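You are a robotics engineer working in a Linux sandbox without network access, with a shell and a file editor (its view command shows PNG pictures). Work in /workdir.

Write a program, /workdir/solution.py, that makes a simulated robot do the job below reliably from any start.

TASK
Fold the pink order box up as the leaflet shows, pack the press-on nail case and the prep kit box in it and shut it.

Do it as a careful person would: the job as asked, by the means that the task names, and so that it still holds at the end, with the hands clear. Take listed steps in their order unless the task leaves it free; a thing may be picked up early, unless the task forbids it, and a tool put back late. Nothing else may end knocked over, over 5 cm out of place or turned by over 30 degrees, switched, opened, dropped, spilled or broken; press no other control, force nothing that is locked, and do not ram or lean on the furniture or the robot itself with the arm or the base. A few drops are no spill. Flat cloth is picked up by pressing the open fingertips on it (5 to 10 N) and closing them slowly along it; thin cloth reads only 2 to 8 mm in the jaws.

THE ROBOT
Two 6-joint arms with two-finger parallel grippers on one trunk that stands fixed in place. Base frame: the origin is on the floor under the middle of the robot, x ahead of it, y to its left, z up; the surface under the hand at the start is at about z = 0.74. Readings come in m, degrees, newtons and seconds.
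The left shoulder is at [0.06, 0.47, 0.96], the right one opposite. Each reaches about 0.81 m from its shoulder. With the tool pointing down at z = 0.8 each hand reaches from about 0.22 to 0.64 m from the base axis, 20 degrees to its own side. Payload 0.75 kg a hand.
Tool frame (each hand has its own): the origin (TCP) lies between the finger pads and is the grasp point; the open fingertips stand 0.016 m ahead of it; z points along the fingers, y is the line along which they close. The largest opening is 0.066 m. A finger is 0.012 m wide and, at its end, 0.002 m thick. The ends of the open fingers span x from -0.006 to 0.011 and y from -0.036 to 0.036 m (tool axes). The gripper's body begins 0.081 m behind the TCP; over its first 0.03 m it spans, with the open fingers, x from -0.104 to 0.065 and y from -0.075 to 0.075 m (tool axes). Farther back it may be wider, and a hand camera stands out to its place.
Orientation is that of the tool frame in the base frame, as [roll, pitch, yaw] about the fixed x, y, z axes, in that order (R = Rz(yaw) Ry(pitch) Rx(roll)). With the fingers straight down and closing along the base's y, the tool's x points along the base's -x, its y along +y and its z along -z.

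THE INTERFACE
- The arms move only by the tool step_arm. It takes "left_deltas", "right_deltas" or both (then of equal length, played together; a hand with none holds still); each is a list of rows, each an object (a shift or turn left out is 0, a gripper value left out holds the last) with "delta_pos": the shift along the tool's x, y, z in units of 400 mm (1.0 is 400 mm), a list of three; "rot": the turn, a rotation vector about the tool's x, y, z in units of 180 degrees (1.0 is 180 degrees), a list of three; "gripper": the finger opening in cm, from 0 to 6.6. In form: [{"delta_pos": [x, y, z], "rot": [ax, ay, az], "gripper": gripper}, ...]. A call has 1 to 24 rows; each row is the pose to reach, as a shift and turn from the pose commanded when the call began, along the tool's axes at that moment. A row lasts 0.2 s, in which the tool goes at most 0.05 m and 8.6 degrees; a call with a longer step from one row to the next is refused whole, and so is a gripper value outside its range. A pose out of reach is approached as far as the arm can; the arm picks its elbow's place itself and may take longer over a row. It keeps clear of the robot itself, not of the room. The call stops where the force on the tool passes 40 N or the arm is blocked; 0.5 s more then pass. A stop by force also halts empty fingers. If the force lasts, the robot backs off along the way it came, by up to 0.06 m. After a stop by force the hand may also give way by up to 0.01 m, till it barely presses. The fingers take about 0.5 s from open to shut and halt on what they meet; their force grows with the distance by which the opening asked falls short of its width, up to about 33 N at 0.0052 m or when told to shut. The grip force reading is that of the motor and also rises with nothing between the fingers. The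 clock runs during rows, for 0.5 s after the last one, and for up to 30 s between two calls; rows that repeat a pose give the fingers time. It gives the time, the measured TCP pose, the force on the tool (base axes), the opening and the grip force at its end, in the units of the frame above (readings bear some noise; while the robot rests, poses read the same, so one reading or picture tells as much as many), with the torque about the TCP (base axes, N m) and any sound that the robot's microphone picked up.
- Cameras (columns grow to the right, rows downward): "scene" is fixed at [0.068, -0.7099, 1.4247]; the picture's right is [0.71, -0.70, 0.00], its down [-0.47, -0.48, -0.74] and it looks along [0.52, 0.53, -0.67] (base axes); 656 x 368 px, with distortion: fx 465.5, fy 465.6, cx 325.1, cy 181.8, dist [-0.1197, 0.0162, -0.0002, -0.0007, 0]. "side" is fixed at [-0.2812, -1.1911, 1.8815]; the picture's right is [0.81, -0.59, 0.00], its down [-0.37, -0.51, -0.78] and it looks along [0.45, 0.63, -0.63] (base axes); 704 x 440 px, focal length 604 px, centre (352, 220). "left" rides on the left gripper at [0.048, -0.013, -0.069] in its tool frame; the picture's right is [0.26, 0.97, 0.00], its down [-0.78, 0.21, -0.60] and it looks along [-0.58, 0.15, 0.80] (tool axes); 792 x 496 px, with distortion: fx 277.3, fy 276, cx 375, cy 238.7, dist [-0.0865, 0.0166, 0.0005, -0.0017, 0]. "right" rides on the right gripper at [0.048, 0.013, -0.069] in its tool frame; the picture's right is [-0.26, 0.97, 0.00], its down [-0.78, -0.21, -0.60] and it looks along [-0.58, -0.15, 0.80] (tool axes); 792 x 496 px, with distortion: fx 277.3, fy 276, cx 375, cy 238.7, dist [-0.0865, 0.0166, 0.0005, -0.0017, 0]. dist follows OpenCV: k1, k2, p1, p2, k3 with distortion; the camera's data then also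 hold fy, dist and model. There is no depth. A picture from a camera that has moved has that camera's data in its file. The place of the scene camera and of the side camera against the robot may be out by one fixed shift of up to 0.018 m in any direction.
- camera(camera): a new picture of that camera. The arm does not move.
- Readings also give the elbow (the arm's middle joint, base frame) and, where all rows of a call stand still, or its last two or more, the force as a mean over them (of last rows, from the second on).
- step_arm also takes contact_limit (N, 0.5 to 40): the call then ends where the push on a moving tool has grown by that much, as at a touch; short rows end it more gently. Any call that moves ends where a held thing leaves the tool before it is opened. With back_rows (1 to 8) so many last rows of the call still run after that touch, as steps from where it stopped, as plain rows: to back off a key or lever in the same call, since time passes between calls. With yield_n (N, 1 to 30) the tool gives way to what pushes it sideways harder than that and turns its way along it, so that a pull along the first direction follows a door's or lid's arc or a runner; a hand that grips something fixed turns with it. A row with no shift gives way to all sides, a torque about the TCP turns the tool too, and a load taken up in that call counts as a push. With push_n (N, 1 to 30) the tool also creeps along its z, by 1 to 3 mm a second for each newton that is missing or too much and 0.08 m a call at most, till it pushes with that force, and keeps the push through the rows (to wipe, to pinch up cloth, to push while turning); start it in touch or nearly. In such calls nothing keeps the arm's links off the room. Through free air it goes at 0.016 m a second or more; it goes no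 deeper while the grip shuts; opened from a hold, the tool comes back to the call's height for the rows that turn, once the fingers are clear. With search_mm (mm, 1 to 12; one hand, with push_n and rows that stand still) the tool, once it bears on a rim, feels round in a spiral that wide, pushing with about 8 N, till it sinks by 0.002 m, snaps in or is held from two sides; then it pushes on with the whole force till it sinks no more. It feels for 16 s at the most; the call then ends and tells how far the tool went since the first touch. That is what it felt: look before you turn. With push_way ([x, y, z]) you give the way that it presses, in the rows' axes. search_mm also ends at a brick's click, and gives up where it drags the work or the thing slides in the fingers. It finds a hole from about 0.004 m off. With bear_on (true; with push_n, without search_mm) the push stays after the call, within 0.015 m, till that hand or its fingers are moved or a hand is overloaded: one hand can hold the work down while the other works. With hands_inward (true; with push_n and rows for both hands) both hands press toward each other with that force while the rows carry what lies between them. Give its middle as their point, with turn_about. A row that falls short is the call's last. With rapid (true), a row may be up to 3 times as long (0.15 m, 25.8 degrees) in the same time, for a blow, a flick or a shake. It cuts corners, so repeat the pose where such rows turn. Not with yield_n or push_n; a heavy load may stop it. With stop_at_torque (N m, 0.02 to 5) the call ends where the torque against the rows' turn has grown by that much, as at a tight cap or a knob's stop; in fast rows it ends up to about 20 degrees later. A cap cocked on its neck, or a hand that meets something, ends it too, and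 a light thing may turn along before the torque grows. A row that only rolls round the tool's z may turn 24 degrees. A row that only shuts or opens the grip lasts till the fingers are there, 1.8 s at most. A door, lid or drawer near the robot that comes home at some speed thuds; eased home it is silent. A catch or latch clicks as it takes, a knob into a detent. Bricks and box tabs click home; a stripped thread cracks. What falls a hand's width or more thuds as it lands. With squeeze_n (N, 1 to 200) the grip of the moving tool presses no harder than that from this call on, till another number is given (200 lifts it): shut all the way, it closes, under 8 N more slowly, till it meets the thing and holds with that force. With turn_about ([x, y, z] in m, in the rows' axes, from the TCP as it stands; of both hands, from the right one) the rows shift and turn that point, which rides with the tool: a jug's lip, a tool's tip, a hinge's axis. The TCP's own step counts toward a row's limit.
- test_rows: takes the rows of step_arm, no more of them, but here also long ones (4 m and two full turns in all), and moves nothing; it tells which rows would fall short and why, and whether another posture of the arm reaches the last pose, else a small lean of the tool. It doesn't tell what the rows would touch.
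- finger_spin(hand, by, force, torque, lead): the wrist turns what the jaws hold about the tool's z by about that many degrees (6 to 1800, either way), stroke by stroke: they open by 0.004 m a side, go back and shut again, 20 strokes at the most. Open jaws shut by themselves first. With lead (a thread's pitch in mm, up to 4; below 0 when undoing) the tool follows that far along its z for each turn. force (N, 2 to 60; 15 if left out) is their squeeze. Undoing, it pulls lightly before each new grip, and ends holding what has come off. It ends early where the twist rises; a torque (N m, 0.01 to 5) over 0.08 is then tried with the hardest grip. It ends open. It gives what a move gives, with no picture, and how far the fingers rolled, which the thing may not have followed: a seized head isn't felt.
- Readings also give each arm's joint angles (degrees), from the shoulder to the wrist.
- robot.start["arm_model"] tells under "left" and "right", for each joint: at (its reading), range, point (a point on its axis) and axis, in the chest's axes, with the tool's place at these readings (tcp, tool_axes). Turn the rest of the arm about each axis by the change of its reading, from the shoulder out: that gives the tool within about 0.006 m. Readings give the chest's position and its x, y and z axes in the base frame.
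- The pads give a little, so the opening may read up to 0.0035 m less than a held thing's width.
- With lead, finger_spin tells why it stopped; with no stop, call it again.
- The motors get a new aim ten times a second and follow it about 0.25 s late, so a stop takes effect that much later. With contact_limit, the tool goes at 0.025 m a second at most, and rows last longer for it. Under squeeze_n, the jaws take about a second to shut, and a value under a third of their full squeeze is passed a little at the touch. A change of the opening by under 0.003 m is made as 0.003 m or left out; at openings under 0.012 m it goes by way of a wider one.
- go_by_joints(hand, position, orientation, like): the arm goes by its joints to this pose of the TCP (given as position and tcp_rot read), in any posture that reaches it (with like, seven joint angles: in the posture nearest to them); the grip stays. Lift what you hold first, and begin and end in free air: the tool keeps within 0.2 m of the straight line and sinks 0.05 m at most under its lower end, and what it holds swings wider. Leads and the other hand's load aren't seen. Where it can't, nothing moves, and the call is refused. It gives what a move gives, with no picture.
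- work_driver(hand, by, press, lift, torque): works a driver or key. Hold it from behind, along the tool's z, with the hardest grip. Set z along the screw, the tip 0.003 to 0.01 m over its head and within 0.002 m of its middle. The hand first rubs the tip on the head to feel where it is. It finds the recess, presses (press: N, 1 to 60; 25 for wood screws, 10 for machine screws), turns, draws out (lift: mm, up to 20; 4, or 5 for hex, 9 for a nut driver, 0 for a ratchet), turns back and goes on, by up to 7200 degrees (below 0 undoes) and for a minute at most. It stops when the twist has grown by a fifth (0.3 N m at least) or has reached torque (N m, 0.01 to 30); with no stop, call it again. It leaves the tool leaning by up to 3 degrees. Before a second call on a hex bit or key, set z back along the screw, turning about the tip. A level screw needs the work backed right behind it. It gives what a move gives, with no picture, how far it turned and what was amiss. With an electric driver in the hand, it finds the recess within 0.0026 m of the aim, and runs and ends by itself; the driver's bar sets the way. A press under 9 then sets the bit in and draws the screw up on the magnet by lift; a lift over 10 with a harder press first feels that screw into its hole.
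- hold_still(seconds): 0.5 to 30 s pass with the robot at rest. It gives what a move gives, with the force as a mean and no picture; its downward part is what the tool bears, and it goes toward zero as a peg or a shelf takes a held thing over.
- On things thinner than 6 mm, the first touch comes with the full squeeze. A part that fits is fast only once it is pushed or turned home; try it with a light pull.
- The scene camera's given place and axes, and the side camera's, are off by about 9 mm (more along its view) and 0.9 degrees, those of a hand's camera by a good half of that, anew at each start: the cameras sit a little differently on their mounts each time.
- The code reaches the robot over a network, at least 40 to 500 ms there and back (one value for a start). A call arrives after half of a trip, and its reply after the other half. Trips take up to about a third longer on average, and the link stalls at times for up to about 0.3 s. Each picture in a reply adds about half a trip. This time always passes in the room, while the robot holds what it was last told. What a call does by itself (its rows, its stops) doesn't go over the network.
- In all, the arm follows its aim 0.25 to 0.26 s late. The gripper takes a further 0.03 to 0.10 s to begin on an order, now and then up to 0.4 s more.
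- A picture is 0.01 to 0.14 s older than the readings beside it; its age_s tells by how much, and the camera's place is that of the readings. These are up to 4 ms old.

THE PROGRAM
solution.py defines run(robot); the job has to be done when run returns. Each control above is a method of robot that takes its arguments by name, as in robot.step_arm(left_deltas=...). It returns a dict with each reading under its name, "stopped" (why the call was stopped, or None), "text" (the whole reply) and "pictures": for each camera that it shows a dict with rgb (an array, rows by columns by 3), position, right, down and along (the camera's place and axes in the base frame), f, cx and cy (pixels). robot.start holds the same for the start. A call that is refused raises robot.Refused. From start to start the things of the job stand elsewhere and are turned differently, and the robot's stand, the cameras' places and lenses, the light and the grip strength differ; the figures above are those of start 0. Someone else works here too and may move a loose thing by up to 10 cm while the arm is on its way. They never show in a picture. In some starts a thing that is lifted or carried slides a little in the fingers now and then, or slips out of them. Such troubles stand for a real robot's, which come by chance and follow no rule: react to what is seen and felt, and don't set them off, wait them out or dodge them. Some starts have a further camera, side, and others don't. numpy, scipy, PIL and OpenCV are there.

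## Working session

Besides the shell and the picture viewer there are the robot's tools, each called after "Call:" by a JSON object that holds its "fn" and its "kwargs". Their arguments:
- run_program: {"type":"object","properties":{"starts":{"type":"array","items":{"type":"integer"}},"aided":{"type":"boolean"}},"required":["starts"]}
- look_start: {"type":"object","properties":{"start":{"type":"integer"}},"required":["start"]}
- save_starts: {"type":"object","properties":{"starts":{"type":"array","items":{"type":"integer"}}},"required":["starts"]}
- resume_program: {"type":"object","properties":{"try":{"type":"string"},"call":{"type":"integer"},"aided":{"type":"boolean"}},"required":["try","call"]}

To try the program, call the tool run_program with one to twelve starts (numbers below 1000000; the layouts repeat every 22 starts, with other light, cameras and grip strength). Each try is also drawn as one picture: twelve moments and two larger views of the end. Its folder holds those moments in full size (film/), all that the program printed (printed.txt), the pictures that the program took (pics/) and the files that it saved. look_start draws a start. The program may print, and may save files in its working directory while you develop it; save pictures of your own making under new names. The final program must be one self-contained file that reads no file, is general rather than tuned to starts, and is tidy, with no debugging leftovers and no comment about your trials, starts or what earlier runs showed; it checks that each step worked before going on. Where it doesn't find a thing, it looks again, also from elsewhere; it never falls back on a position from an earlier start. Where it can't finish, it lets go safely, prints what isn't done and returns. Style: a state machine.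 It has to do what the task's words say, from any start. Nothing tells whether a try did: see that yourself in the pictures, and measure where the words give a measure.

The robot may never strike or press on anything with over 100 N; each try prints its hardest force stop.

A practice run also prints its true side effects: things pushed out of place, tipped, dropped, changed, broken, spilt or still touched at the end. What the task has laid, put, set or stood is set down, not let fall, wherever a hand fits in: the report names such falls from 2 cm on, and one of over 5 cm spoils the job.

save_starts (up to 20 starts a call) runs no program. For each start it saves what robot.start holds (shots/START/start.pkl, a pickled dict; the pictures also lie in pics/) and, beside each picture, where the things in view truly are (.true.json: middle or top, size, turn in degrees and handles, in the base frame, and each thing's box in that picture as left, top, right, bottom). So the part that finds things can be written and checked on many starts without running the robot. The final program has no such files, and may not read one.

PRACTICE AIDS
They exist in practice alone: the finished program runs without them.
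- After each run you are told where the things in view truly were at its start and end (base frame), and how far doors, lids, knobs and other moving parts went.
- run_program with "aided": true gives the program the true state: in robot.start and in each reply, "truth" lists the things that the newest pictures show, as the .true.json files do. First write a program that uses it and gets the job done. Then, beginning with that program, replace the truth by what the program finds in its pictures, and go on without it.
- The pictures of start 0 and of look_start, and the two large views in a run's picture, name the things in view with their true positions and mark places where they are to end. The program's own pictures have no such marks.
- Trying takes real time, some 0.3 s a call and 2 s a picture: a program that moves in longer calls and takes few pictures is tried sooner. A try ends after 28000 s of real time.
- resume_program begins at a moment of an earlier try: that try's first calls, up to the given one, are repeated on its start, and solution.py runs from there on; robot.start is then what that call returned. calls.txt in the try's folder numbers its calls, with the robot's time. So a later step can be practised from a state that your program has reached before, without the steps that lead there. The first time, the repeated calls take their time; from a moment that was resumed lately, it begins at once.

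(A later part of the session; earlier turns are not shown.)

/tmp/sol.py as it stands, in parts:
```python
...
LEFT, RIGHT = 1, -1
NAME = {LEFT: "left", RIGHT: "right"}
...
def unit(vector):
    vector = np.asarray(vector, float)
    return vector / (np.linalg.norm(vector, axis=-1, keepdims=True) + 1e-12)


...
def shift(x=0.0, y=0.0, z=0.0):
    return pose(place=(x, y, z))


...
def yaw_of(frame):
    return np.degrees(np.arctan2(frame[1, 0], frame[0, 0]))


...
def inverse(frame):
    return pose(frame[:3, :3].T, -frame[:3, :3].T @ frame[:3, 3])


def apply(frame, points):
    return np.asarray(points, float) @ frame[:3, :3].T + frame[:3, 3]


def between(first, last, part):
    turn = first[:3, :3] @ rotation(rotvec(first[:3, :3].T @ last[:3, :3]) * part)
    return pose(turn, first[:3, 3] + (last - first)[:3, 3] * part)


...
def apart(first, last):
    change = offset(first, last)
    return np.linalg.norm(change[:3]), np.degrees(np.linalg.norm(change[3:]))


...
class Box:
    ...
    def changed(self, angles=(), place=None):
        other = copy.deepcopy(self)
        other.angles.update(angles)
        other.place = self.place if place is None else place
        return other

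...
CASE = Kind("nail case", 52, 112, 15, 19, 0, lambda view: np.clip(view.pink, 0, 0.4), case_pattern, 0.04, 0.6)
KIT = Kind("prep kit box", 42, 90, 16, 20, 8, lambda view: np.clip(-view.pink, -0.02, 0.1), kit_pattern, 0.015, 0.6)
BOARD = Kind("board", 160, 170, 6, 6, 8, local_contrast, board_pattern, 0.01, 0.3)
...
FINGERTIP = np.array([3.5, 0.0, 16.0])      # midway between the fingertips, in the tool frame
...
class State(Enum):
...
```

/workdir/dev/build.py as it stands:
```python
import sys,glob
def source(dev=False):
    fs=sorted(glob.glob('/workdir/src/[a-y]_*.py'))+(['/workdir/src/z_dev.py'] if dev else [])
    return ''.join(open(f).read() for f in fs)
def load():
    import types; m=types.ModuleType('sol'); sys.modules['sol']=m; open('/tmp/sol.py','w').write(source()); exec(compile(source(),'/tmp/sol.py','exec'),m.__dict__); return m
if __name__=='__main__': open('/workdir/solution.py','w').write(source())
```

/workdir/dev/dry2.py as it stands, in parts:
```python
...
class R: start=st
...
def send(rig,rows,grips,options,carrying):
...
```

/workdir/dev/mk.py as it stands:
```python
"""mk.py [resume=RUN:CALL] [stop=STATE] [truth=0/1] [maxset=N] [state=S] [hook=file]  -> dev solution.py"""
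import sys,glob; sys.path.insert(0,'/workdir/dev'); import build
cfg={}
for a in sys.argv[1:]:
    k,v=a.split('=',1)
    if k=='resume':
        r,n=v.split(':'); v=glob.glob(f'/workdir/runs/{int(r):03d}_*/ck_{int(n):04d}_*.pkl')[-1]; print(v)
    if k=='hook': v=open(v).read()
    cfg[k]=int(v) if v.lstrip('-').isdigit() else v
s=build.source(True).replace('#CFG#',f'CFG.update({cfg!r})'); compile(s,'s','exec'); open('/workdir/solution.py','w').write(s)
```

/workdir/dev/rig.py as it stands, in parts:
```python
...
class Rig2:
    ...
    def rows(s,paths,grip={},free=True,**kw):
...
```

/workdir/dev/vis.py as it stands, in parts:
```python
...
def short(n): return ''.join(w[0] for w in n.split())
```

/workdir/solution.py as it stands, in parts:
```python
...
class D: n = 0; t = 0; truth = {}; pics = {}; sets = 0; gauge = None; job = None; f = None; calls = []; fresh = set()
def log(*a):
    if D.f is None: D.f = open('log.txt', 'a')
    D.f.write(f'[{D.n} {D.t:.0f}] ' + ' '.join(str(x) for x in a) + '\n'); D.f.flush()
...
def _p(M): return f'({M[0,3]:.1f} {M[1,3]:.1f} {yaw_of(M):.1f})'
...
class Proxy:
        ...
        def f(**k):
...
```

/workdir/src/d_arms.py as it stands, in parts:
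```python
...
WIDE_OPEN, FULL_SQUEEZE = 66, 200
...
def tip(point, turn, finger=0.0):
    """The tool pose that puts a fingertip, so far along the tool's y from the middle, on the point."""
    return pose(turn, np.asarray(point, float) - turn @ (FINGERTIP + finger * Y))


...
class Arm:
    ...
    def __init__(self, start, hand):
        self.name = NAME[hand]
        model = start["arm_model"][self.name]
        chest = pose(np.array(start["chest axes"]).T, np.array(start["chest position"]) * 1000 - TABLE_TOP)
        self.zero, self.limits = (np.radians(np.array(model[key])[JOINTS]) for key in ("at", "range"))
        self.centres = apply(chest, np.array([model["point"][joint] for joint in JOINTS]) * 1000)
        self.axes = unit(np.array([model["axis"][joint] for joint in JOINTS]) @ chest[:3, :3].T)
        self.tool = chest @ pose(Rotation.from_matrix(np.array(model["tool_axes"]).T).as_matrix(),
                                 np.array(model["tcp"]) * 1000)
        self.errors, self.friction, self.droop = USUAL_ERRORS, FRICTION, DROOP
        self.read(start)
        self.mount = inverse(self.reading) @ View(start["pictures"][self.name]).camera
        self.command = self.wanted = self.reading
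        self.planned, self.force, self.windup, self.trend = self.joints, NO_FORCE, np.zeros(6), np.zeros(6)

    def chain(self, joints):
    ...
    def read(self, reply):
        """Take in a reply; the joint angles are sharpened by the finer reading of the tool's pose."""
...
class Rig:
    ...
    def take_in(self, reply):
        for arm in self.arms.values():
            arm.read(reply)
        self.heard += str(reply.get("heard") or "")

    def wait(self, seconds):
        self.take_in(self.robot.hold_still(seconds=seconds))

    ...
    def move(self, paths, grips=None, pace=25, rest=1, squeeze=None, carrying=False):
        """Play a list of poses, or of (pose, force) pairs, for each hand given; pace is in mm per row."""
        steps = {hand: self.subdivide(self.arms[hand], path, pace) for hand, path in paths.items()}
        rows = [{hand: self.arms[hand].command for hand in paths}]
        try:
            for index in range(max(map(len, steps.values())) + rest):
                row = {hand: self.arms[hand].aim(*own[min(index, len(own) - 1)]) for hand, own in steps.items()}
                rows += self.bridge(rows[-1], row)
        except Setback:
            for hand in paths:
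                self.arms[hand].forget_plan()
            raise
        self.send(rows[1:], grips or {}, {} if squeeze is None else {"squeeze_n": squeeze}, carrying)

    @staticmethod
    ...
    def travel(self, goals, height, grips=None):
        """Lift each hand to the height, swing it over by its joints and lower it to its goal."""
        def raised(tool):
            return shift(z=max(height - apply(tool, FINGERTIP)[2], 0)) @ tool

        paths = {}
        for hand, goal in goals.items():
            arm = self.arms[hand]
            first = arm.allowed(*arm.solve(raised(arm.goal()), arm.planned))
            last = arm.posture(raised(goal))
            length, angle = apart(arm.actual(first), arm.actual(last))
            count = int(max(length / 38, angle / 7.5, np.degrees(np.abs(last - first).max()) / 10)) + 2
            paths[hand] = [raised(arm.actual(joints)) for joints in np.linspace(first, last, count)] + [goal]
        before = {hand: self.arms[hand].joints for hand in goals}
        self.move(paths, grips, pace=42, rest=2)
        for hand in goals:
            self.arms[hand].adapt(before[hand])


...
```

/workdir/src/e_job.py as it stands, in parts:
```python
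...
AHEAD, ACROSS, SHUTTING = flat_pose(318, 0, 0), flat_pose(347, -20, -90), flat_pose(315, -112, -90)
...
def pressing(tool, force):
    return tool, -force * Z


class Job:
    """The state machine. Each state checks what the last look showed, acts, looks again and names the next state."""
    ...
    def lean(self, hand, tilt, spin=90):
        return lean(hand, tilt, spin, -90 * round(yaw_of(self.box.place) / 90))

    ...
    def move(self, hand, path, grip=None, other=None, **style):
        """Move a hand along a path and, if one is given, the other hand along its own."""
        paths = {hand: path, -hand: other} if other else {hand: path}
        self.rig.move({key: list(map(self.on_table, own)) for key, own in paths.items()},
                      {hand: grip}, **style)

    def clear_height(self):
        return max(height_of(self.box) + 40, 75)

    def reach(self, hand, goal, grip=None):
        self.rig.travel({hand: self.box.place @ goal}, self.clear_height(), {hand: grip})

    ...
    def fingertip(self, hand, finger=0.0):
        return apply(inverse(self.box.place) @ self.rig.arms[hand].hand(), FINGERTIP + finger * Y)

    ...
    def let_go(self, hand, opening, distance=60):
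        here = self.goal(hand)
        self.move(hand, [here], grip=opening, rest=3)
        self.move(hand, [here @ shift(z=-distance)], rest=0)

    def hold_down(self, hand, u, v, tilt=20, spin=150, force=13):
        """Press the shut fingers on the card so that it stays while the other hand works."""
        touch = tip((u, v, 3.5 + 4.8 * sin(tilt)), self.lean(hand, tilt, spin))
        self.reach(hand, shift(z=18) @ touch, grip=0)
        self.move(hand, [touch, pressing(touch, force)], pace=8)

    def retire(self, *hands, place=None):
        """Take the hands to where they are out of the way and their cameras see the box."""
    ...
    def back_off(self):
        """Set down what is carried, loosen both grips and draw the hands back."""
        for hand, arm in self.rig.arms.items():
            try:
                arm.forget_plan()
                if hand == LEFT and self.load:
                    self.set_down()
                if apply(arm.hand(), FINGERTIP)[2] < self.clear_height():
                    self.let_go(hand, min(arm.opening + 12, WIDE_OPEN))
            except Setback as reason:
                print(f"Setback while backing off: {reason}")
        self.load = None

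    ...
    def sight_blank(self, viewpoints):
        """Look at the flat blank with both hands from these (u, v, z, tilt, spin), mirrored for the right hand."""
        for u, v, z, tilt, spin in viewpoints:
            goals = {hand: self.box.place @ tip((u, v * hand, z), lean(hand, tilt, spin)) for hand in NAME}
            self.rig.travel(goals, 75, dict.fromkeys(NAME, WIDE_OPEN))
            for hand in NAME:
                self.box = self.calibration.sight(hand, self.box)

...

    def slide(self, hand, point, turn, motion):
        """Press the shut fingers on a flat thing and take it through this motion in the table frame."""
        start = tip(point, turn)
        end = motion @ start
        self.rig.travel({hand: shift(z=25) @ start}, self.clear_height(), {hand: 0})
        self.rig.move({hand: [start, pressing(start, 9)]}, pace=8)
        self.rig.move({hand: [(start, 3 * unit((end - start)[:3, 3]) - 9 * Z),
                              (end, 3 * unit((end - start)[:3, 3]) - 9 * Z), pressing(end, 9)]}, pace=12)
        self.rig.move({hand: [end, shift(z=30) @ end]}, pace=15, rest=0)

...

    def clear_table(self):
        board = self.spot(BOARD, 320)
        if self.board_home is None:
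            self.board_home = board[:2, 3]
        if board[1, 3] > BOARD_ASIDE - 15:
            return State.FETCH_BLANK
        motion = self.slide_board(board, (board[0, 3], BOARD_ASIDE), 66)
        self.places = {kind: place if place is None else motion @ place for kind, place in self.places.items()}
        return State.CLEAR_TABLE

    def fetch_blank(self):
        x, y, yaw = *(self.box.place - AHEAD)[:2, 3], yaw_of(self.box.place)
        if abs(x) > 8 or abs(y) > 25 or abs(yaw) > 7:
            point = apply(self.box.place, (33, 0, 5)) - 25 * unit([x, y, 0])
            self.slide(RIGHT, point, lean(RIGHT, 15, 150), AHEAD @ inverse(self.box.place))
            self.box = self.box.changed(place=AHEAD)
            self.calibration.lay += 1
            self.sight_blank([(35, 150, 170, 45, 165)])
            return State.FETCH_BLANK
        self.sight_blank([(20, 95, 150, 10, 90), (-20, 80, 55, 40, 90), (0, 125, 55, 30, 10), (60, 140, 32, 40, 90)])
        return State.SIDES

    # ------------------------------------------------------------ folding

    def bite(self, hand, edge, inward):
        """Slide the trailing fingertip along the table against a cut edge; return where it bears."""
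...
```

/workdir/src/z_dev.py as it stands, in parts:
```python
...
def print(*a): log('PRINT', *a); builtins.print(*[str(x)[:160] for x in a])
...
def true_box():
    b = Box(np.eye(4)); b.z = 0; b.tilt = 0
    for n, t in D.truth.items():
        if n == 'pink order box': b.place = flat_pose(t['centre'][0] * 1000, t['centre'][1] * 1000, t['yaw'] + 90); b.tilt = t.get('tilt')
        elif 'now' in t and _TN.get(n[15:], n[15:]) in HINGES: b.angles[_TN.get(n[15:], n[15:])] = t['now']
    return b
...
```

```bash
cd /workdir/runs; for s in 16 0 7; do echo == $s; cut -c1-190 054_start$s/log.txt; stat -c '%w %y' 054_start$s/log.txt; done
```

```text
== 16
[0 0] STEP SURVEY 1 real 0
[0 0] FIND nail case (302.3 255.2 2.0) true (287.0 240.0 3.0)
[0 0]   override
[0 0] FIND prep kit box (370.8 253.0 -7.0) true (361.0 240.0 -5.0)
[0 0]   override
[3 10] SIGHT left ok lay 0 (302.9 -63.1 -1.2) true (321.0 -55.0 2.0) mount [ 52.3 -10.5 -77.8] 0.8s
[4 10] SIGHT right ok lay 0 (323.1 -54.7 2.1) true (321.0 -55.0 2.0) mount [ 52.5  15.1 -70.4] 0.9s
[7 19] SIGHT left ok lay 0 (324.1 -56.0 2.0) true (321.0 -55.0 2.0) mount [ 52.3 -10.5 -77.7] 1.0s
[8 19] SIGHT right ok lay 0 (323.9 -53.2 1.9) true (321.0 -55.0 2.0) mount [ 52.5  15.1 -70.4] 1.3s
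[8 19] STEP CLEAR_TABLE 1 real 39
[11 30] FIND board (336.1 252.4 -179.0) true (328.4 241.8 -0.1)
[11 30]   override
[15 41] STEP CLEAR_TABLE 2 real 72
[17 43] FIND board (334.1 297.7 -179.0) true (328.5 285.8 -0.1)
[17 43]   override
[17 43] STEP FETCH_BLANK 1 real 78
[25 68] SIGHT left ok lay 1 (322.2 -10.4 0.6) true (320.0 -13.0 1.0) mount [ 52.3 -10.5 -77.8] 1.3s
[26 68] SIGHT right ok lay 1 (322.4 -9.1 0.6) true (320.0 -13.0 1.0) mount [ 52.5  15.1 -70.4] 1.4s
[26 68] STEP FETCH_BLANK 2 real 125
[29 79] SIGHT left ok lay 1 (322.0 -10.1 0.7) true (320.0 -13.0 1.0) mount [ 52.3 -10.5 -77.8] 1.5s
[30 79] SIGHT right ok lay 1 (321.0 -10.6 0.6) true (320.0 -13.0 1.0) mount [ 52.5  15.1 -70.4] 1.6s
[32 87] SIGHT left ok lay 1 (321.3 -10.5 0.5) true (320.0 -13.0 1.0) mount [ 52.3 -10.5 -77.7] 1.9s
[33 87] SIGHT right ok lay 1 (322.2 -10.4 0.7) true (320.0 -13.0 1.0) mount [ 52.5  15.1 -70.4] 2.4s
[36 99] SIGHT left ok lay 1 (321.8 -10.2 0.7) true (320.0 -13.0 1.0) mount [ 52.3 -10.5 -77.7] 1.9s
[37 99] SIGHT right ok lay 1 (321.8 -10.3 0.7) true (320.0 -13.0 1.0) mount [ 52.5  15.1 -70.4] 2.1s
[40 112] SIGHT left ok lay 1 (321.8 -10.6 0.7) true (320.0 -13.0 1.0) mount [ 52.3 -10.5 -77.7] 2.2s
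[41 112] SIGHT right ok lay 1 (322.0 -10.4 0.7) true (320.0 -13.0 1.0) mount [ 52.5  15.1 -70.4] 2.5s
[41 112] STEP SIDES 1 real 209
[59 189] LOOK true (298.1 5.8 -0.3) rs=89 rfe=-20 rbe=-20 | err (0.5 -0.1 0.4) ls+4 lbe+3 sup 597 1.0s 
[59 189] STEP SIDES 2 real 356
[76 256] LOOK true (297.0 -1.2 -0.3) ls=88 rs=89 lfe=-14 rfe=-20 lbe=-13 rbe=-20 | err (-0.5 -1.5 0.0)  sup 539 1.2s 
[76 256] STEP SIDES 3 real 534
[86 282] LOOK true (344.9 -20.5 -90.3) ls=87 rs=88 lfe=-14 rfe=-21 lbe=-13 rbe=-20 | err (0.0 1.9 0.6) iw-4 f+3 sup 645 0.6s 
[86 282] STEP EARS 1 real 601
[86 282] STOP
[86 282] END (343.0 -23.0 -90.0) ls=87 rs=88 lfe=-14 rfe=-21 lbe=-13 rbe=-20 real 601
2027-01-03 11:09:19.218468327 +0000 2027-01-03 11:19:19.626441363 +0000
== 0
[0 0] STEP SURVEY 1 real 0
[0 0] FIND nail case (394.3 55.8 1.0) true (387.0 40.0 3.0)
[0 0]   override
[0 0] FIND prep kit box (463.2 55.7 -8.0) true (461.0 40.0 -5.0)
[0 0]   override
[3 10] SIGHT left ok lay 0 (432.0 -272.3 -5.8) true (440.0 -261.0 -5.0) mount [ 43.9 -13.8 -68.7] 0.8s
[4 10] SIGHT right ok lay 0 (440.5 -265.8 -5.2) true (440.0 -261.0 -5.0) mount [ 51.1  13.5 -65. ] 0.9s
[7 19] SIGHT left ok lay 0 (439.9 -268.2 -4.9) true (440.0 -261.0 -5.0) mount [ 44.  -13.8 -68.7] 0.9s
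[8 19] SIGHT right ok lay 0 (440.8 -266.9 -5.0) true (440.0 -261.0 -5.0) mount [ 51.1  13.5 -65. ] 1.1s
[8 19] STEP CLEAR_TABLE 1 real 38
[11 30] FIND board (431.5 40.3 179.0) true (425.6 34.1 0.0)
[15 44] STEP CLEAR_TABLE 2 real 79
[17 47] FIND board (429.8 283.6 179.0) true (422.5 275.1 0.0)
[17 47] STEP FETCH_BLANK 1 real 85
[26 77] SIGHT left ok lay 2 (337.7 -32.9 -11.4) true (338.0 -28.0 -11.0) mount [ 43.9 -13.8 -68.7] 1.4s
[27 77] SIGHT right ok lay 2 (339.5 -31.2 -11.2) true (338.0 -28.0 -11.0) mount [ 51.1  13.5 -65. ] 1.5s
[27 77] STEP FETCH_BLANK 2 real 145
[33 95] SIGHT left ok lay 3 (322.6 -3.2 -11.2) true (321.0 0.0 -11.0) mount [ 43.9 -13.8 -68.7] 1.8s
[34 95] SIGHT right ok lay 3 (322.6 -3.2 -11.2) true (321.0 0.0 -11.0) mount [ 51.1  13.5 -65. ] 1.7s
[34 95] STEP FETCH_BLANK 3 real 180
[40 114] SIGHT left ok lay 4 (322.4 4.6 -11.1) true (320.0 8.0 -11.0) mount [ 43.9 -13.8 -68.7] 2.1s
[41 114] SIGHT right ok lay 4 (322.4 4.5 -11.1) true (320.0 8.0 -11.0) mount [ 51.1  13.5 -65. ] 2.2s
[41 114] STEP FETCH_BLANK 4 real 215
[47 133] SIGHT left ok lay 5 (323.1 5.9 -11.1) true (321.0 9.0 -11.0) mount [ 43.9 -13.8 -68.7] 2.5s
[48 133] SIGHT right ok lay 5 (323.3 6.0 -11.1) true (321.0 9.0 -11.0) mount [ 51.1  13.5 -65. ] 2.7s
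[48 133] STEP FETCH_BLANK 5 real 247
[54 153] SIGHT left ok lay 6 (323.8 3.0 -10.9) true (322.0 6.0 -11.0) mount [ 43.9 -13.8 -68.7] 2.8s
[55 153] SIGHT right ok lay 6 (323.8 3.0 -10.9) true (322.0 6.0 -11.0) mount [ 51.1  13.5 -65. ] 2.8s
[55 153] STEP FETCH_BLANK 6 real 281
[61 173] SIGHT left ok lay 7 (324.6 2.0 -10.8) true (323.0 5.0 -11.0) mount [ 43.9 -13.8 -68.7] 3.1s
[62 173] SIGHT right ok lay 7 (324.7 1.9 -10.8) true (323.0 5.0 -11.0) mount [ 51.1  13.5 -65. ] 3.5s
[62 173] STEP FETCH_BLANK 7 real 316
[68 194] SIGHT left ok lay 8 (324.5 1.1 -10.7) true (323.0 4.0 -11.0) mount [ 43.9 -13.8 -68.7] 3.7s
[69 194] SIGHT right ok lay 8 (324.8 1.0 -10.7) true (323.0 4.0 -11.0) mount [ 51.1  13.5 -65. ] 3.8s
[69 194] STEP FETCH_BLANK 8 real 357
[75 217] SIGHT left ok lay 9 (324.1 0.9 -10.7) true (322.0 4.0 -11.0) mount [ 43.9 -13.8 -68.7] 4.4s
[76 217] SIGHT right ok lay 9 (324.4 1.0 -10.7) true (322.0 4.0 -11.0) mount [ 51.1  13.5 -65. ] 4.1s
[76 217] STEP FETCH_BLANK 9 real 405
[82 240] SIGHT left ok lay 10 (322.0 1.4 -10.7) true (320.0 5.0 -11.0) mount [ 43.9 -13.8 -68.7] 4.7s
[83 240] SIGHT right ok lay 10 (322.1 1.3 -10.6) true (320.0 5.0 -11.0) mount [ 51.1  13.5 -65. ] 5.2s
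[83 240] STEP FETCH_BLANK 10 real 456
[89 265] SIGHT left ok lay 11 (321.0 1.2 -10.7) true (319.0 4.0 -11.0) mount [ 43.9 -13.8 -68.7] 5.8s
[90 265] SIGHT right ok lay 11 (321.1 1.3 -10.6) true (319.0 4.0 -11.0) mount [ 51.1  13.5 -65. ] 5.9s
[90 265] STEP FETCH_BLANK 11 real 512
[96 291] SIGHT left ok lay 12 (322.5 2.2 -10.6) true (321.0 5.0 -10.0) mount [ 43.9 -13.8 -68.7] 6.6s
[97 291] SIGHT right ok lay 12 (322.5 2.3 -10.6) true (321.0 5.0 -10.0) mount [ 51.1  13.5 -65. ] 5.9s
[97 291] STEP FETCH_BLANK 12 real 571
[103 318] SIGHT left ok lay 13 (323.0 3.7 -10.6) true (321.0 7.0 -11.0) mount [ 43.9 -13.8 -68.7] 6.7s
[104 318] SIGHT right ok lay 13 (322.9 3.8 -10.6) true (321.0 7.0 -11.0) mount [ 51.1  13.5 -65. ] 7.3s
[104 318] STEP FETCH_BLANK 13 real 630
[104 318] SETBACK at  true (321.0 7.0 -11.0) 
[104 318] PRINT Stopped: too many tries. Not done: slide the blank between the arms; fold the sides up; fold the ears in; fold the front wall up; fold the inner wall down and lock it; fold t
[104 318] END (321.0 7.0 -11.0)  real 630
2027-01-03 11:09:19.001489695 +0000 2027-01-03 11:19:48.694440058 +0000
== 7
[0 0] STEP SURVEY 1 real 0
[0 0] FIND nail case (341.8 54.0 2.0) true (337.0 40.0 3.0)
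[0 0]   override
[0 0] FIND prep kit box (411.4 51.6 173.0) true (411.0 40.0 -5.0)
[3 10] SIGHT left ok lay 0 (401.0 -264.9 2.8) true (401.0 -261.0 4.0) mount [ 50.7 -17.9 -72. ] 0.8s
[4 10] SIGHT right ok lay 0 (404.8 -262.1 3.4) true (401.0 -261.0 4.0) mount [ 50.9  14.6 -71. ] 0.9s
[7 21] SIGHT left ok lay 0 (404.3 -262.0 3.5) true (401.0 -261.0 4.0) mount [ 50.7 -17.8 -72. ] 0.9s
[8 21] SIGHT right ok lay 0 (403.5 -261.2 3.3) true (401.0 -261.0 4.0) mount [ 50.8  14.6 -71. ] 1.1s
[8 21] STEP CLEAR_TABLE 1 real 42
[11 32] FIND board (373.1 41.8 179.0) true (381.4 40.1 -0.7)
[15 47] STEP CLEAR_TABLE 2 real 85
[17 50] FIND board (372.8 282.0 178.0) true (384.6 283.1 -1.7)
[17 50] STEP FETCH_BLANK 1 real 92
[26 82] SIGHT left ok lay 2 (334.3 -26.4 -0.3) true (335.0 -26.0 0.0) mount [ 50.7 -17.9 -72. ] 1.3s
[27 82] SIGHT right ok lay 2 (335.0 -25.1 -0.3) true (335.0 -26.0 0.0) mount [ 50.9  14.6 -71. ] 1.6s
[27 82] STEP FETCH_BLANK 2 real 155
[33 100] SIGHT left ok lay 3 (327.9 -4.1 -1.0) true (328.0 -5.0 -1.0) mount [ 50.7 -17.9 -72. ] 1.5s
[34 100] SIGHT right ok lay 3 (328.0 -4.2 -1.0) true (328.0 -5.0 -1.0) mount [ 50.8  14.6 -71. ] 1.6s
[34 100] STEP FETCH_BLANK 3 real 190
[40 118] SIGHT left ok lay 4 (327.6 -0.7 -1.0) true (327.0 -2.0 -1.0) mount [ 50.7 -17.9 -72. ] 1.9s
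[41 118] SIGHT right ok lay 4 (327.5 -0.8 -1.0) true (327.0 -2.0 -1.0) mount [ 50.8  14.6 -71. ] 2.2s
[41 118] STEP FETCH_BLANK 4 real 225
[47 138] SIGHT left ok lay 5 (324.2 -1.5 -0.9) true (323.0 -3.0 -1.0) mount [ 50.7 -17.9 -72. ] 2.3s
[48 138] SIGHT right ok lay 5 (324.1 -1.5 -0.9) true (323.0 -3.0 -1.0) mount [ 50.8  14.6 -71. ] 2.5s
[48 138] STEP FETCH_BLANK 5 real 263
[51 152] SIGHT left ok lay 5 (324.1 -1.4 -1.1) true (323.0 -3.0 -1.0) mount [ 50.7 -17.9 -72. ] 2.4s
[52 152] SIGHT right ok lay 5 (323.6 -1.4 -1.1) true (323.0 -3.0 -1.0) mount [ 50.8  14.6 -71. ] 2.5s
[54 162] SIGHT left ok lay 5 (323.4 -1.2 -1.1) true (323.0 -3.0 -1.0) mount [ 50.7 -17.9 -72. ] 2.8s
[55 162] SIGHT right ok lay 5 (323.5 -1.3 -1.1) true (323.0 -3.0 -1.0) mount [ 50.8  14.6 -71. ] 2.9s
[58 177] SIGHT left ok lay 5 (322.9 -1.2 -1.0) true (323.0 -3.0 -1.0) mount [ 50.7 -17.9 -72. ] 3.0s
[59 177] SIGHT right ok lay 5 (322.9 -1.2 -1.0) true (323.0 -3.0 -1.0) mount [ 50.8  14.6 -71. ] 3.6s
[62 192] SIGHT left ok lay 5 (322.9 -1.4 -1.0) true (323.0 -3.0 -1.0) mount [ 50.7 -17.9 -72. ] 3.2s
[63 192] SIGHT right ok lay 5 (322.9 -1.4 -1.0) true (323.0 -3.0 -1.0) mount [ 50.8  14.6 -71. ] 3.2s
[63 192] STEP SIDES 1 real 357
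[81 274] LOOK true (297.9 17.7 -1.0)  | err (0.7 -0.4 -0.6) ls+3 lbe+3 sup 704 1.1s 
[81 274] STEP SIDES 2 real 550
[98 344] LOOK true (282.9 34.7 6.0) rs=90 rfe=-20 rbe=-18 | err (-0.3 -0.7 -0.3) ls+4 sup 609 1.1s 
[98 344] STEP SIDES 3 real 718
[106 373] PRINT Setback while trying to fold the sides up: the edge slipped off the fingertip
[106 373] SETBACK at  true (284.0 28.0 6.0) ls=10 rs=89 rfe=-19 rbe=-18
[110 380] STEP SIDES 4 real 790
[114 388] LOOK true (281.9 25.7 6.0) ls=10 rs=89 rfe=-19 rbe=-18 | err (-0.1 0.4 0.0) fw-7 ls+3 lfe-14 sup 601 0.9s 
[120 410] ODD sides1198/bend_over1167 {'stopped': 'stopped in row 6 (left hand): the force on the tool passed its limit at 40 N (the readings are from after the stop); the commanded pose is 
[120 410] PRINT Setback while trying to fold the sides up: stopped in row 6 (left hand): the force on the tool passed its limit at 40 N (the readings are from after the stop); the commanded 
[120 410] SETBACK at  true (283.0 21.0 6.0) ls=36 rs=89 lfe=-10 rfe=-18 rbe=-18
[124 418] STEP SIDES 5 real 844
[127 424] LOOK true (281.9 21.7 6.0) ls=17 rs=89 rfe=-18 rbe=-18 | err (-0.5 -0.1 0.3) fw-8 lbe+3 sup 576 1.1s 
[133 446] ODD sides1198/bend_over1167 {'stopped': 'stopped in row 6 (left hand): the force on the tool passed its limit at 40 N (the readings are from after the stop); the commanded pose is 
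[133 446] PRINT Setback while trying to fold the sides up: stopped in row 6 (left hand): the force on the tool passed its limit at 40 N (the readings are from after the stop); the commanded 
[133 446] SETBACK at  true (283.0 17.0 7.0) ls=36 rs=89 lfe=-12 rfe=-16 rbe=-18
[137 453] STEP SIDES 6 real 896
[140 459] LOOK true (281.9 18.7 7.0) ls=18 rs=89 rfe=-16 rbe=-18 | err (0.1 -1.6 -0.3) fw-6 lfe-3 sup 618 1.1s 
[146 483] ODD sides1198/bend_over1167 {'stopped': 'stopped in row 6 (left hand): the force on the tool passed its limit at 40 N (the readings are from after the stop); the commanded pose is 
[146 483] PRINT Setback while trying to fold the sides up: stopped in row 6 (left hand): the force on the tool passed its limit at 40 N (the readings are from after the stop); the commanded 
[146 483] SETBACK at  true (283.0 13.0 7.0) ls=38 rs=89 lfe=-11 rfe=-14 rbe=-18
[146 483] STOP
[146 483] END (283.0 13.0 7.0) ls=38 rs=89 lfe=-11 rfe=-14 rbe=-18 real 942
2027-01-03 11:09:17.138468420 +0000 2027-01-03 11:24:59.534426098 +0000
```

```bash
cd /workdir; cat > dev/cl.py <<'E'
"""cl.py RUN START FROM TO [hinges]: per-call table"""
from vis import *
class U(pickle.Unpickler):
    def persistent_load(s,p):
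        import sol
        return {'robot':lambda n:None,'kind':lambda n:{k.name:k for k in(CASE,KIT,BOARD)}[n],'state':lambda n:State[n],'cls':lambda n:getattr(sol,n)}[p[0]](p[1])
def ld(f): return U(open(f,'rb')).load()
def rdir(r,s): return f'/workdir/runs/{int(r):03d}_start{s}'
def sh(n): return short(n) if n!='lid' else 'lid'
if __name__=='__main__':
    d=rdir(*sys.argv[1:3]); C=ld(d+'/calls.pkl'); a,b=map(int,sys.argv[3:5]); prev=None
    for c in C:
        P,A=c['box']
        if a<=c['n']<=b:
            ck=[f for f in sorted(glob.glob(d+'/ck_*.pkl')) if int(f.split('ck_')[1][:4])<=c['n']][-1]; G=ld(ck)[1]; G=np.eye(4) if G is None else G
            o=f"{c['n']} {'/'.join(w for w in c['where'][1:3] if not w.startswith('travel'))[-22:]:22} B{P[0,3]:.0f},{P[1,3]:.0f},{yaw_of(P):.0f}"
            for h in NAME:
                if prev is None or apart(c['hand'][h],prev['hand'][h])[0]>0.5 or apart(c['goal'][h],prev['goal'][h])[0]>0.5:
                    t=apply(inverse(G@P)@c['hand'][h],FINGERTIP); e=c['est'][:3,:3].T@(apply(c['hand'][h],FINGERTIP)-apply(c['goal'][h],FINGERTIP))
                    o+=f" {NAME[h][0].upper()}({t[0]:.0f},{t[1]:.0f},{t[2]:.1f}) e({e[0]:.0f},{e[1]:.0f},{e[2]:.0f}) w{c['rep'][NAME[h]+'_gripper_width']*1000:.0f}"
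            o+=' '+' '.join(f'{sh(k)}={v:.0f}' for k,v in A.items() if prev is None and abs(v)>1.5 or prev is not None and abs(v-prev['box'][1][k])>1.5)
            print(o); prev=c
E
cd dev; python3 cl.py 54 16 42 76; python3 cl.py 54 7 64 120
```

```text
42 retire1008             B320,-13,1 L(60,139,32.6) e(0,-1,1) w66 R(33,-150,171.4) e(-1,-0,1) w66 
43 retire1008             B320,-13,1 
44 hold_down997/reach976  B320,-13,1 L(-1,17,22.8) e(-1,3,-0) w0 
45 hold_down998           B321,-15,1 L(-2,18,6.6) e(-1,2,2) w0 
46 lift_edge1142/bite1130 B321,-15,1 R(-2,-138,61.8) e(-1,1,43) w30 
47 lift_edge1142/bite1130 B321,-15,1 R(-3,-140,19.6) e(-2,-1,1) w30 
48 lift_edge1142/bite1131 B321,-15,1 R(-2,-136,3.5) e(-1,-0,3) w30 
49 lift_edge1142/bite1133 B321,-15,1 R(-1,-127,3.4) e(0,-9,1) w32 
50 lift_edge1150          B321,-14,1 R(-1,-122,28.4) e(0,-3,-6) w32 rs=26
51 lift_edge1152          B321,-14,1 R(-2,-136,33.0) e(-1,1,-1) w30 rs=8
52                        B321,-14,1 R(-3,-106,40.0) e(-2,-4,-5) w30 rs=48
53 bend_over1167          B322,-13,1 L(-2,17,6.5) e(-0,3,1) w0 R(-2,-41,38.8) e(0,-6,2) w30 rs=146 rfe=-24 rbe=-24
54 bend_over1168/wait731  B322,-13,1 R(-2,-40,36.9) e(0,-5,-0) w30 rs=150 rfe=-39 rbe=-39
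55 bend_over1169          B322,-13,1 R(-2,-130,85.5) e(-0,2,0) w30 rs=89 rfe=-20 rbe=-20
56 look1034/retire1008    B296,3,0 L(56,135,168.6) e(-2,1,-1) w66 R(58,-166,170.8) e(-2,-0,1) w66 
57 look1034/retire1008    B296,3,0 
60 retire1008             B296,3,0 L(33,150,171.7) e(-1,0,2) w66 
61 hold_down997/reach976  B296,3,0 R(2,-16,21.8) e(1,-2,-1) w0 
62 hold_down998           B296,3,0 R(2,-17,5.6) e(1,-3,1) w0 
63 lift_edge1142/bite1130 B296,3,0 L(0,141,60.3) e(1,-0,42) w30 
64 lift_edge1142/bite1130 B296,3,0 L(0,142,18.6) e(1,1,-0) w30 
65 lift_edge1142/bite1131 B296,3,0 L(-0,137,4.6) e(0,-1,4) w31 
66 lift_edge1142/bite1133 B296,3,0 L(1,127,4.5) e(1,7,1) w32 
67 lift_edge1150          B297,1,0 L(-5,112,32.9) e(-4,-8,-2) w30 R(1,-16,5.3) e(1,-4,0) w0 ls=4
68 lift_edge1152          B297,1,0 L(-3,138,32.8) e(-1,0,-2) w30 
69                        B297,1,0 L(-1,109,40.4) e(0,4,-6) w31 ls=44
70 bend_over1167          B297,0,0 L(1,41,40.2) e(1,3,3) w31 ls=145 lfe=-21 lbe=-21
71 bend_over1168/wait731  B297,0,0 L(1,40,39.2) e(2,2,2) w31 ls=147 lfe=-28 lbe=-28
72 bend_over1169          B297,0,0 L(-2,134,84.9) e(-1,-1,-1) w30 ls=88 lfe=-13 lbe=-13
73 look1034/retire1008    B295,-4,0 L(34,156,169.9) e(-2,-1,-0) w66 R(37,-143,170.4) e(-1,-0,0) w66 
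74 look1034/retire1008    B295,-4,0 
64 retire1008             B323,-3,-1 L(59,138,32.9) e(-2,-2,1) w66 R(38,-150,167.7) e(-0,-0,-2) w66 
65 retire1008             B323,-3,-1 
66 hold_down997/reach976  B323,-3,-1 L(-1,14,21.7) e(-1,-0,-1) w0 
67 hold_down998           B323,-3,-1 L(-0,12,6.4) e(-0,-2,1) w0 
68 lift_edge1142/bite1130 B323,-3,-1 R(1,-144,60.2) e(1,-3,42) w30 
69 lift_edge1142/bite1130 B323,-3,-1 R(1,-144,18.1) e(1,-3,-1) w30 
70 lift_edge1142/bite1131 B323,-3,-1 R(3,-139,2.8) e(3,-2,2) w30 
71 lift_edge1142/bite1133 B323,-3,-1 R(4,-128,2.8) e(4,-8,1) w31 
72 lift_edge1150          B323,-1,-1 L(-0,12,6.4) e(-0,-0,1) w0 R(-3,-114,32.1) e(-3,7,-2) w30 
73 lift_edge1152          B323,-1,-1 R(3,-142,31.4) e(3,-3,-3) w30 
74                        B323,0,-1 R(1,-108,41.3) e(1,-2,-4) w30 
75 bend_over1167          B323,0,-1 R(2,-41,35.1) e(2,-2,-2) w30 
76 bend_over1168/wait731  B323,0,-1 
77 bend_over1169          B323,0,-1 R(1,-137,83.9) e(1,-2,-2) w30 
78 look1034/retire1008    B298,16,-1 L(58,131,173.6) e(1,-1,4) w66 R(64,-168,169.6) e(1,-0,-0) w66 
79 look1034/retire1008    B298,16,-1 
82 retire1008             B298,16,-1 R(40,-152,168.6) e(1,-2,-1) w66 
83 hold_down997/reach976  B298,16,-1 L(-3,16,22.1) e(-3,3,-1) w0 
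84 hold_down998           B299,14,-1 L(-2,17,6.6) e(-2,2,2) w0 
85 lift_edge1142/bite1130 B299,14,-1 R(-1,-142,58.9) e(1,-2,40) w30 
86 lift_edge1142/bite1130 B299,14,-1 R(-0,-142,16.9) e(2,-2,-2) w30 
87 lift_edge1142/bite1131 B299,14,-1 R(1,-138,3.0) e(3,-3,2) w31 
88 lift_edge1142/bite1133 B299,14,-1 R(3,-127,2.9) e(4,-9,1) w32 
89 lift_edge1150          B299,15,-1 R(2,-123,25.4) e(4,-4,-9) w32 rs=24
90 lift_edge1152          B299,15,-1 R(0,-140,30.4) e(2,-2,-4) w30 rs=7
91                        B299,15,-1 R(1,-109,37.0) e(2,-7,-8) w31 rs=44
92 bend_over1167          B300,17,-1 L(-2,15,6.5) e(-1,3,2) w0 R(2,-42,38.3) e(4,-5,1) w31 rs=146 rfe=-24 rbe=-24
93 bend_over1168/wait731  B300,17,-1 R(2,-41,36.7) e(4,-4,-0) w31 rs=149 rfe=-37 rbe=-37
94 bend_over1169          B300,17,-1 R(-2,-134,83.2) e(0,-1,-2) w30 rs=89 rfe=-18 rbe=-18
95 look1034/retire1008    B283,33,6 L(63,127,174.0) e(-1,0,4) w66 R(33,-173,168.9) e(1,-1,-1) w66 rs=90
96 look1034/retire1008    B283,33,6 
99 hold_down997/reach976  B283,33,6 R(3,-16,19.6) e(3,-1,-3) w0 
100 hold_down998           B283,32,6 R(3,-15,5.1) e(3,-1,0) w0 
101 lift_edge1142/bite1130 B283,32,6 L(1,141,64.4) e(1,-1,46) w30 
102 lift_edge1142/bite1130 B283,32,6 L(1,140,22.1) e(1,-1,4) w30 
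103 lift_edge1142/bite1131 B283,32,6 L(1,136,5.4) e(1,-1,5) w31 
104 lift_edge1142/bite1133 B283,32,6 L(1,127,5.3) e(1,6,1) w32 
105 lift_edge1150          B284,28,6 L(-1,112,41.2) e(-1,-11,5) w30 R(3,-14,4.9) e(4,-5,-0) w0 ls=10
106 lift_edge1152          B284,28,6 L(0,137,39.7) e(0,-3,4) w30 
107 let_go991              B284,28,6 L(0,137,39.7) e(0,0,-0) w42 
108 let_go992              B284,28,6 L(1,145,100.1) e(1,-2,1) w42 
109 let_go991              B282,27,6 L(3,147,100.8) e(1,-2,2) w42 R(7,-13,6.1) e(2,1,1) w11 
110 let_go992              B282,24,6 R(7,-30,54.0) e(3,-2,-8) w12 
111 retire1008             B282,24,6 L(52,152,175.0) e(-0,-2,5) w66 R(22,-145,169.7) e(2,0,-0) w66 
112 retire1008             B282,24,6 
115 hold_down997/reach976  B282,24,6 R(2,-16,22.1) e(3,-2,-1) w0 
116 hold_down998           B282,24,6 R(2,-17,5.0) e(2,-3,0) w0 
117 reach976               B282,24,6 L(0,142,31.4) e(1,-3,3) w30 
118 reach976               B282,24,6 
119                        B282,24,6 L(1,112,36.5) e(1,8,-9) w32 ls=38 lfe=-6
120 bend_over1167          B283,21,6 L(1,102,31.6) e(2,62,-8) w40 R(1,-16,6.1) e(2,-6,1) w0 ls=36 lfe=-10
```

```bash
cd /workdir; python3 - <<'E'
p='src/d_arms.py'; s=open(p).read()
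s=s.replace('''        paths = {}
        for hand, goal in goals.items():
            arm = self.arms[hand]
''','''        pressing = {hand: self.arms[hand].goal() for hand in goals if self.arms[hand].force.any()}
        if pressing:    # jaws that open while they press would drag the card along
            self.move({hand: [tool, shift(z=20) @ tool] for hand, tool in pressing.items()}, rest=0)
        paths = {}
        for hand, goal in goals.items():
            arm = self.arms[hand]
''')
s=s.replace('''        self.command = self.wanted = self.reading
''','''        self.command = self.wanted = self.reading
        self.grip = WIDE_OPEN
''')
s=s.replace('''        self.send(rows[1:], grips or {}, {} if squeeze is None else {"squeeze_n": squeeze}, carrying)
''','''        grips = {hand: grip for hand, grip in (grips or {}).items() if grip is not None}
        for hand, grip in grips.items():
            self.arms[hand].grip = grip
        self.send(rows[1:], grips, {} if squeeze is None else {"squeeze_n": squeeze}, carrying)
''')
open(p,'w').write(s)
p='src/e_job.py'; s=open(p).read()
s=s.replace('''                    self.let_go(hand, min(arm.opening + 12, WIDE_OPEN))
''','''                    holding = arm.opening > arm.grip + 1
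                    self.let_go(hand, min(arm.opening + 12, WIDE_OPEN) if holding else None)
''')
a=s.index('    def slide(self'); b=s.index('    def clear_table')
s=s[:a]+'''    def slide(self, touches, motion):
        """Press shut fingers on a flat thing and take it through this motion in the table frame."""
        def dragging(start):
            end = motion @ start
            force = 3 * unit((end - start)[:3, 3]) - 9 * Z
            return [(start, force), (end, force), pressing(end, 9)]

        self.rig.travel({hand: shift(z=25) @ start for hand, start in touches.items()},
                        self.clear_height(), dict.fromkeys(touches, 0))
        self.rig.move({hand: [start, pressing(start, 9)] for hand, start in touches.items()}, pace=8)
        self.rig.move({hand: dragging(start) for hand, start in touches.items()}, pace=12)

    def slide_board(self, board, goal, ahead):
        motion = shift(*(goal - board[:2, 3]))
        self.slide({LEFT: tip(board[:3, 3] + ahead * Y + 7 * Z, lean(LEFT, 0, 0))}, motion)
        return motion

'''+s[b:]
a=s.index('    def fetch_blank'); b=s.index("        self.sight_blank([(20, 95")
s=s[:a]+'''    def fetch_blank(self):
        """The right hand drags the blank near; it takes both hands to turn it straight."""
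        place = self.box.place
        x, y, yaw = *(place - AHEAD)[:2, 3], yaw_of(place)
        if abs(x) > 8 or abs(y) > 20 or abs(yaw) > 4:
            if np.hypot(x, y) > 100:
                touches = {RIGHT: tip(apply(place, (33, 0, 5)), lean(RIGHT, 15, 150))}
            else:
                touches = {hand: place @ tip((20, 72 * hand, 5), lean(hand, 18, 150)) for hand in NAME}
            self.slide(touches, between(place, AHEAD, 1.1) @ inverse(place))      # the fingers creep by a tenth
            self.box = self.box.changed(place=AHEAD)
            self.calibration.lay += 1
            self.sight_blank([(35, 150, 170, 45, 165)])
            return State.FETCH_BLANK
'''+s[b:]
open(p,'w').write(s)
E
cat > dev/h_lift.py <<'E'
def _exp(self):
    for hand in (RIGHT, LEFT):
        name = NAME[hand] + ' side'; edge = np.array([0, 144.0 * hand, 0]); inward = -unit(edge)
        self.retire(hand); self.hold_down(-hand, 0, -14 * hand, tilt=18)
        for tilt, push, pace in ((10, 15, 3), (10, 6, 3), (10, 12, 30), (0, 12, 30), (25, 12, 30), (35, 12, 30), (25, 5, 30)):
            def at(depth, z): return tip(edge + depth * inward + z * Z, self.lean(hand, tilt), 15 * hand)
            try:
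                if tilt == 10 and push == 15: self.reach(hand, at(-12, 16), grip=30)
                else: self.move(hand, [at(-14, 16)])
                self.move(hand, [at(-11, 8), at(-10, -2)], pace=4)
                floor = self.fingertip(hand, 15 * hand)[2]
                self.move(hand, [at(7, floor - 1.5)], pace=4)
                f0 = self.fingertip(hand, 15 * hand); depth = (f0 - edge) @ inward
                self.move(hand, [(at(depth, floor), push * inward)], pace=4)
                f1 = self.fingertip(hand, 15 * hand); a1 = true_box().angles[name]
                self.move(hand, [(at(depth + 0.7, floor + 8.5), push * (inward - 0.15 * Z))], pace=pace)
                f2 = self.fingertip(hand, 15 * hand); a2 = true_box().angles[name]
                self.rig.wait(2)
                f3 = self.fingertip(hand, 15 * hand); a3 = true_box().angles[name]
                log('EXP', NAME[hand][0], f't{tilt} p{push} v{pace} floor {floor:.1f} d {depth:.1f} z0 {f0[2]-floor:.1f} |', ' | '.join(f'd{(f-f0)@inward:.1f} z{f[2]-floor:.1f} a{a:.1f}' for f, a in ((f1, a1), (f2, a2), (f3, a3))), _p(true_box().place))
                self.move(hand, [at(-14, 10)])
                edge = apply(inverse(self.box.place) @ D.gauge @ true_box().place, (0, 144.0 * hand, 0)); edge[2] = 0
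            except Setback as e: log('EXP fail', str(e)[:80]); self.back_off(); self.hold_down(-hand, 0, -14 * hand, tilt=18)
        self.retire(LEFT, RIGHT); self.box = self.box.changed(place=D.gauge @ true_box().place)
    # out of reach test
    a = self.rig.arms[LEFT]; self.rig.travel({LEFT: tip((450, 300, 200), lean(LEFT, 0, 0))}, 150); p0 = a.reading[:3, 3].copy(); R = a.command[:3, :3]
    for sgn in (1, -1):
        rep = self.rig.robot.step_arm(left_deltas=[dict(delta_pos=(R.T @ (sgn * X * 0.1 * (k + 1))).tolist()) for k in range(8)] + [dict(delta_pos=(R.T @ (sgn * X * 0.8)).tolist())])
        self.rig.take_in(rep); log('OOR', p0, a.reading[:3, 3], rep['stopped'], [l for l in rep['text'].split('\n') if 'reach' in l])
    raise _Stop
Job.sides = _exp
E
python3 dev/mk.py hook=dev/h_lift.py maxset=6; cd dev; ONLY="FETCH_BLANK" python3 dry2.py 16 2>&1 | tail -4
```

```text
The box is folded, packed and shut.
FETCH_BLANK:fetch_blank1133/sight_blank1071/travel813 lf+:sideL=3 lf-:sideL=4
{'SURVEY': 14, 'CLEAR_TABLE': 21, 'FETCH_BLANK': 47, 'SIDES': 162, 'EARS': 155, 'FRONT_WALL': 58, 'INNER_WALL': 53, 'BACK_WALL': 58, 'WINGS': 124, 'PACK': 51, 'SHUT': 106, 'TIDY': 40} 888
```

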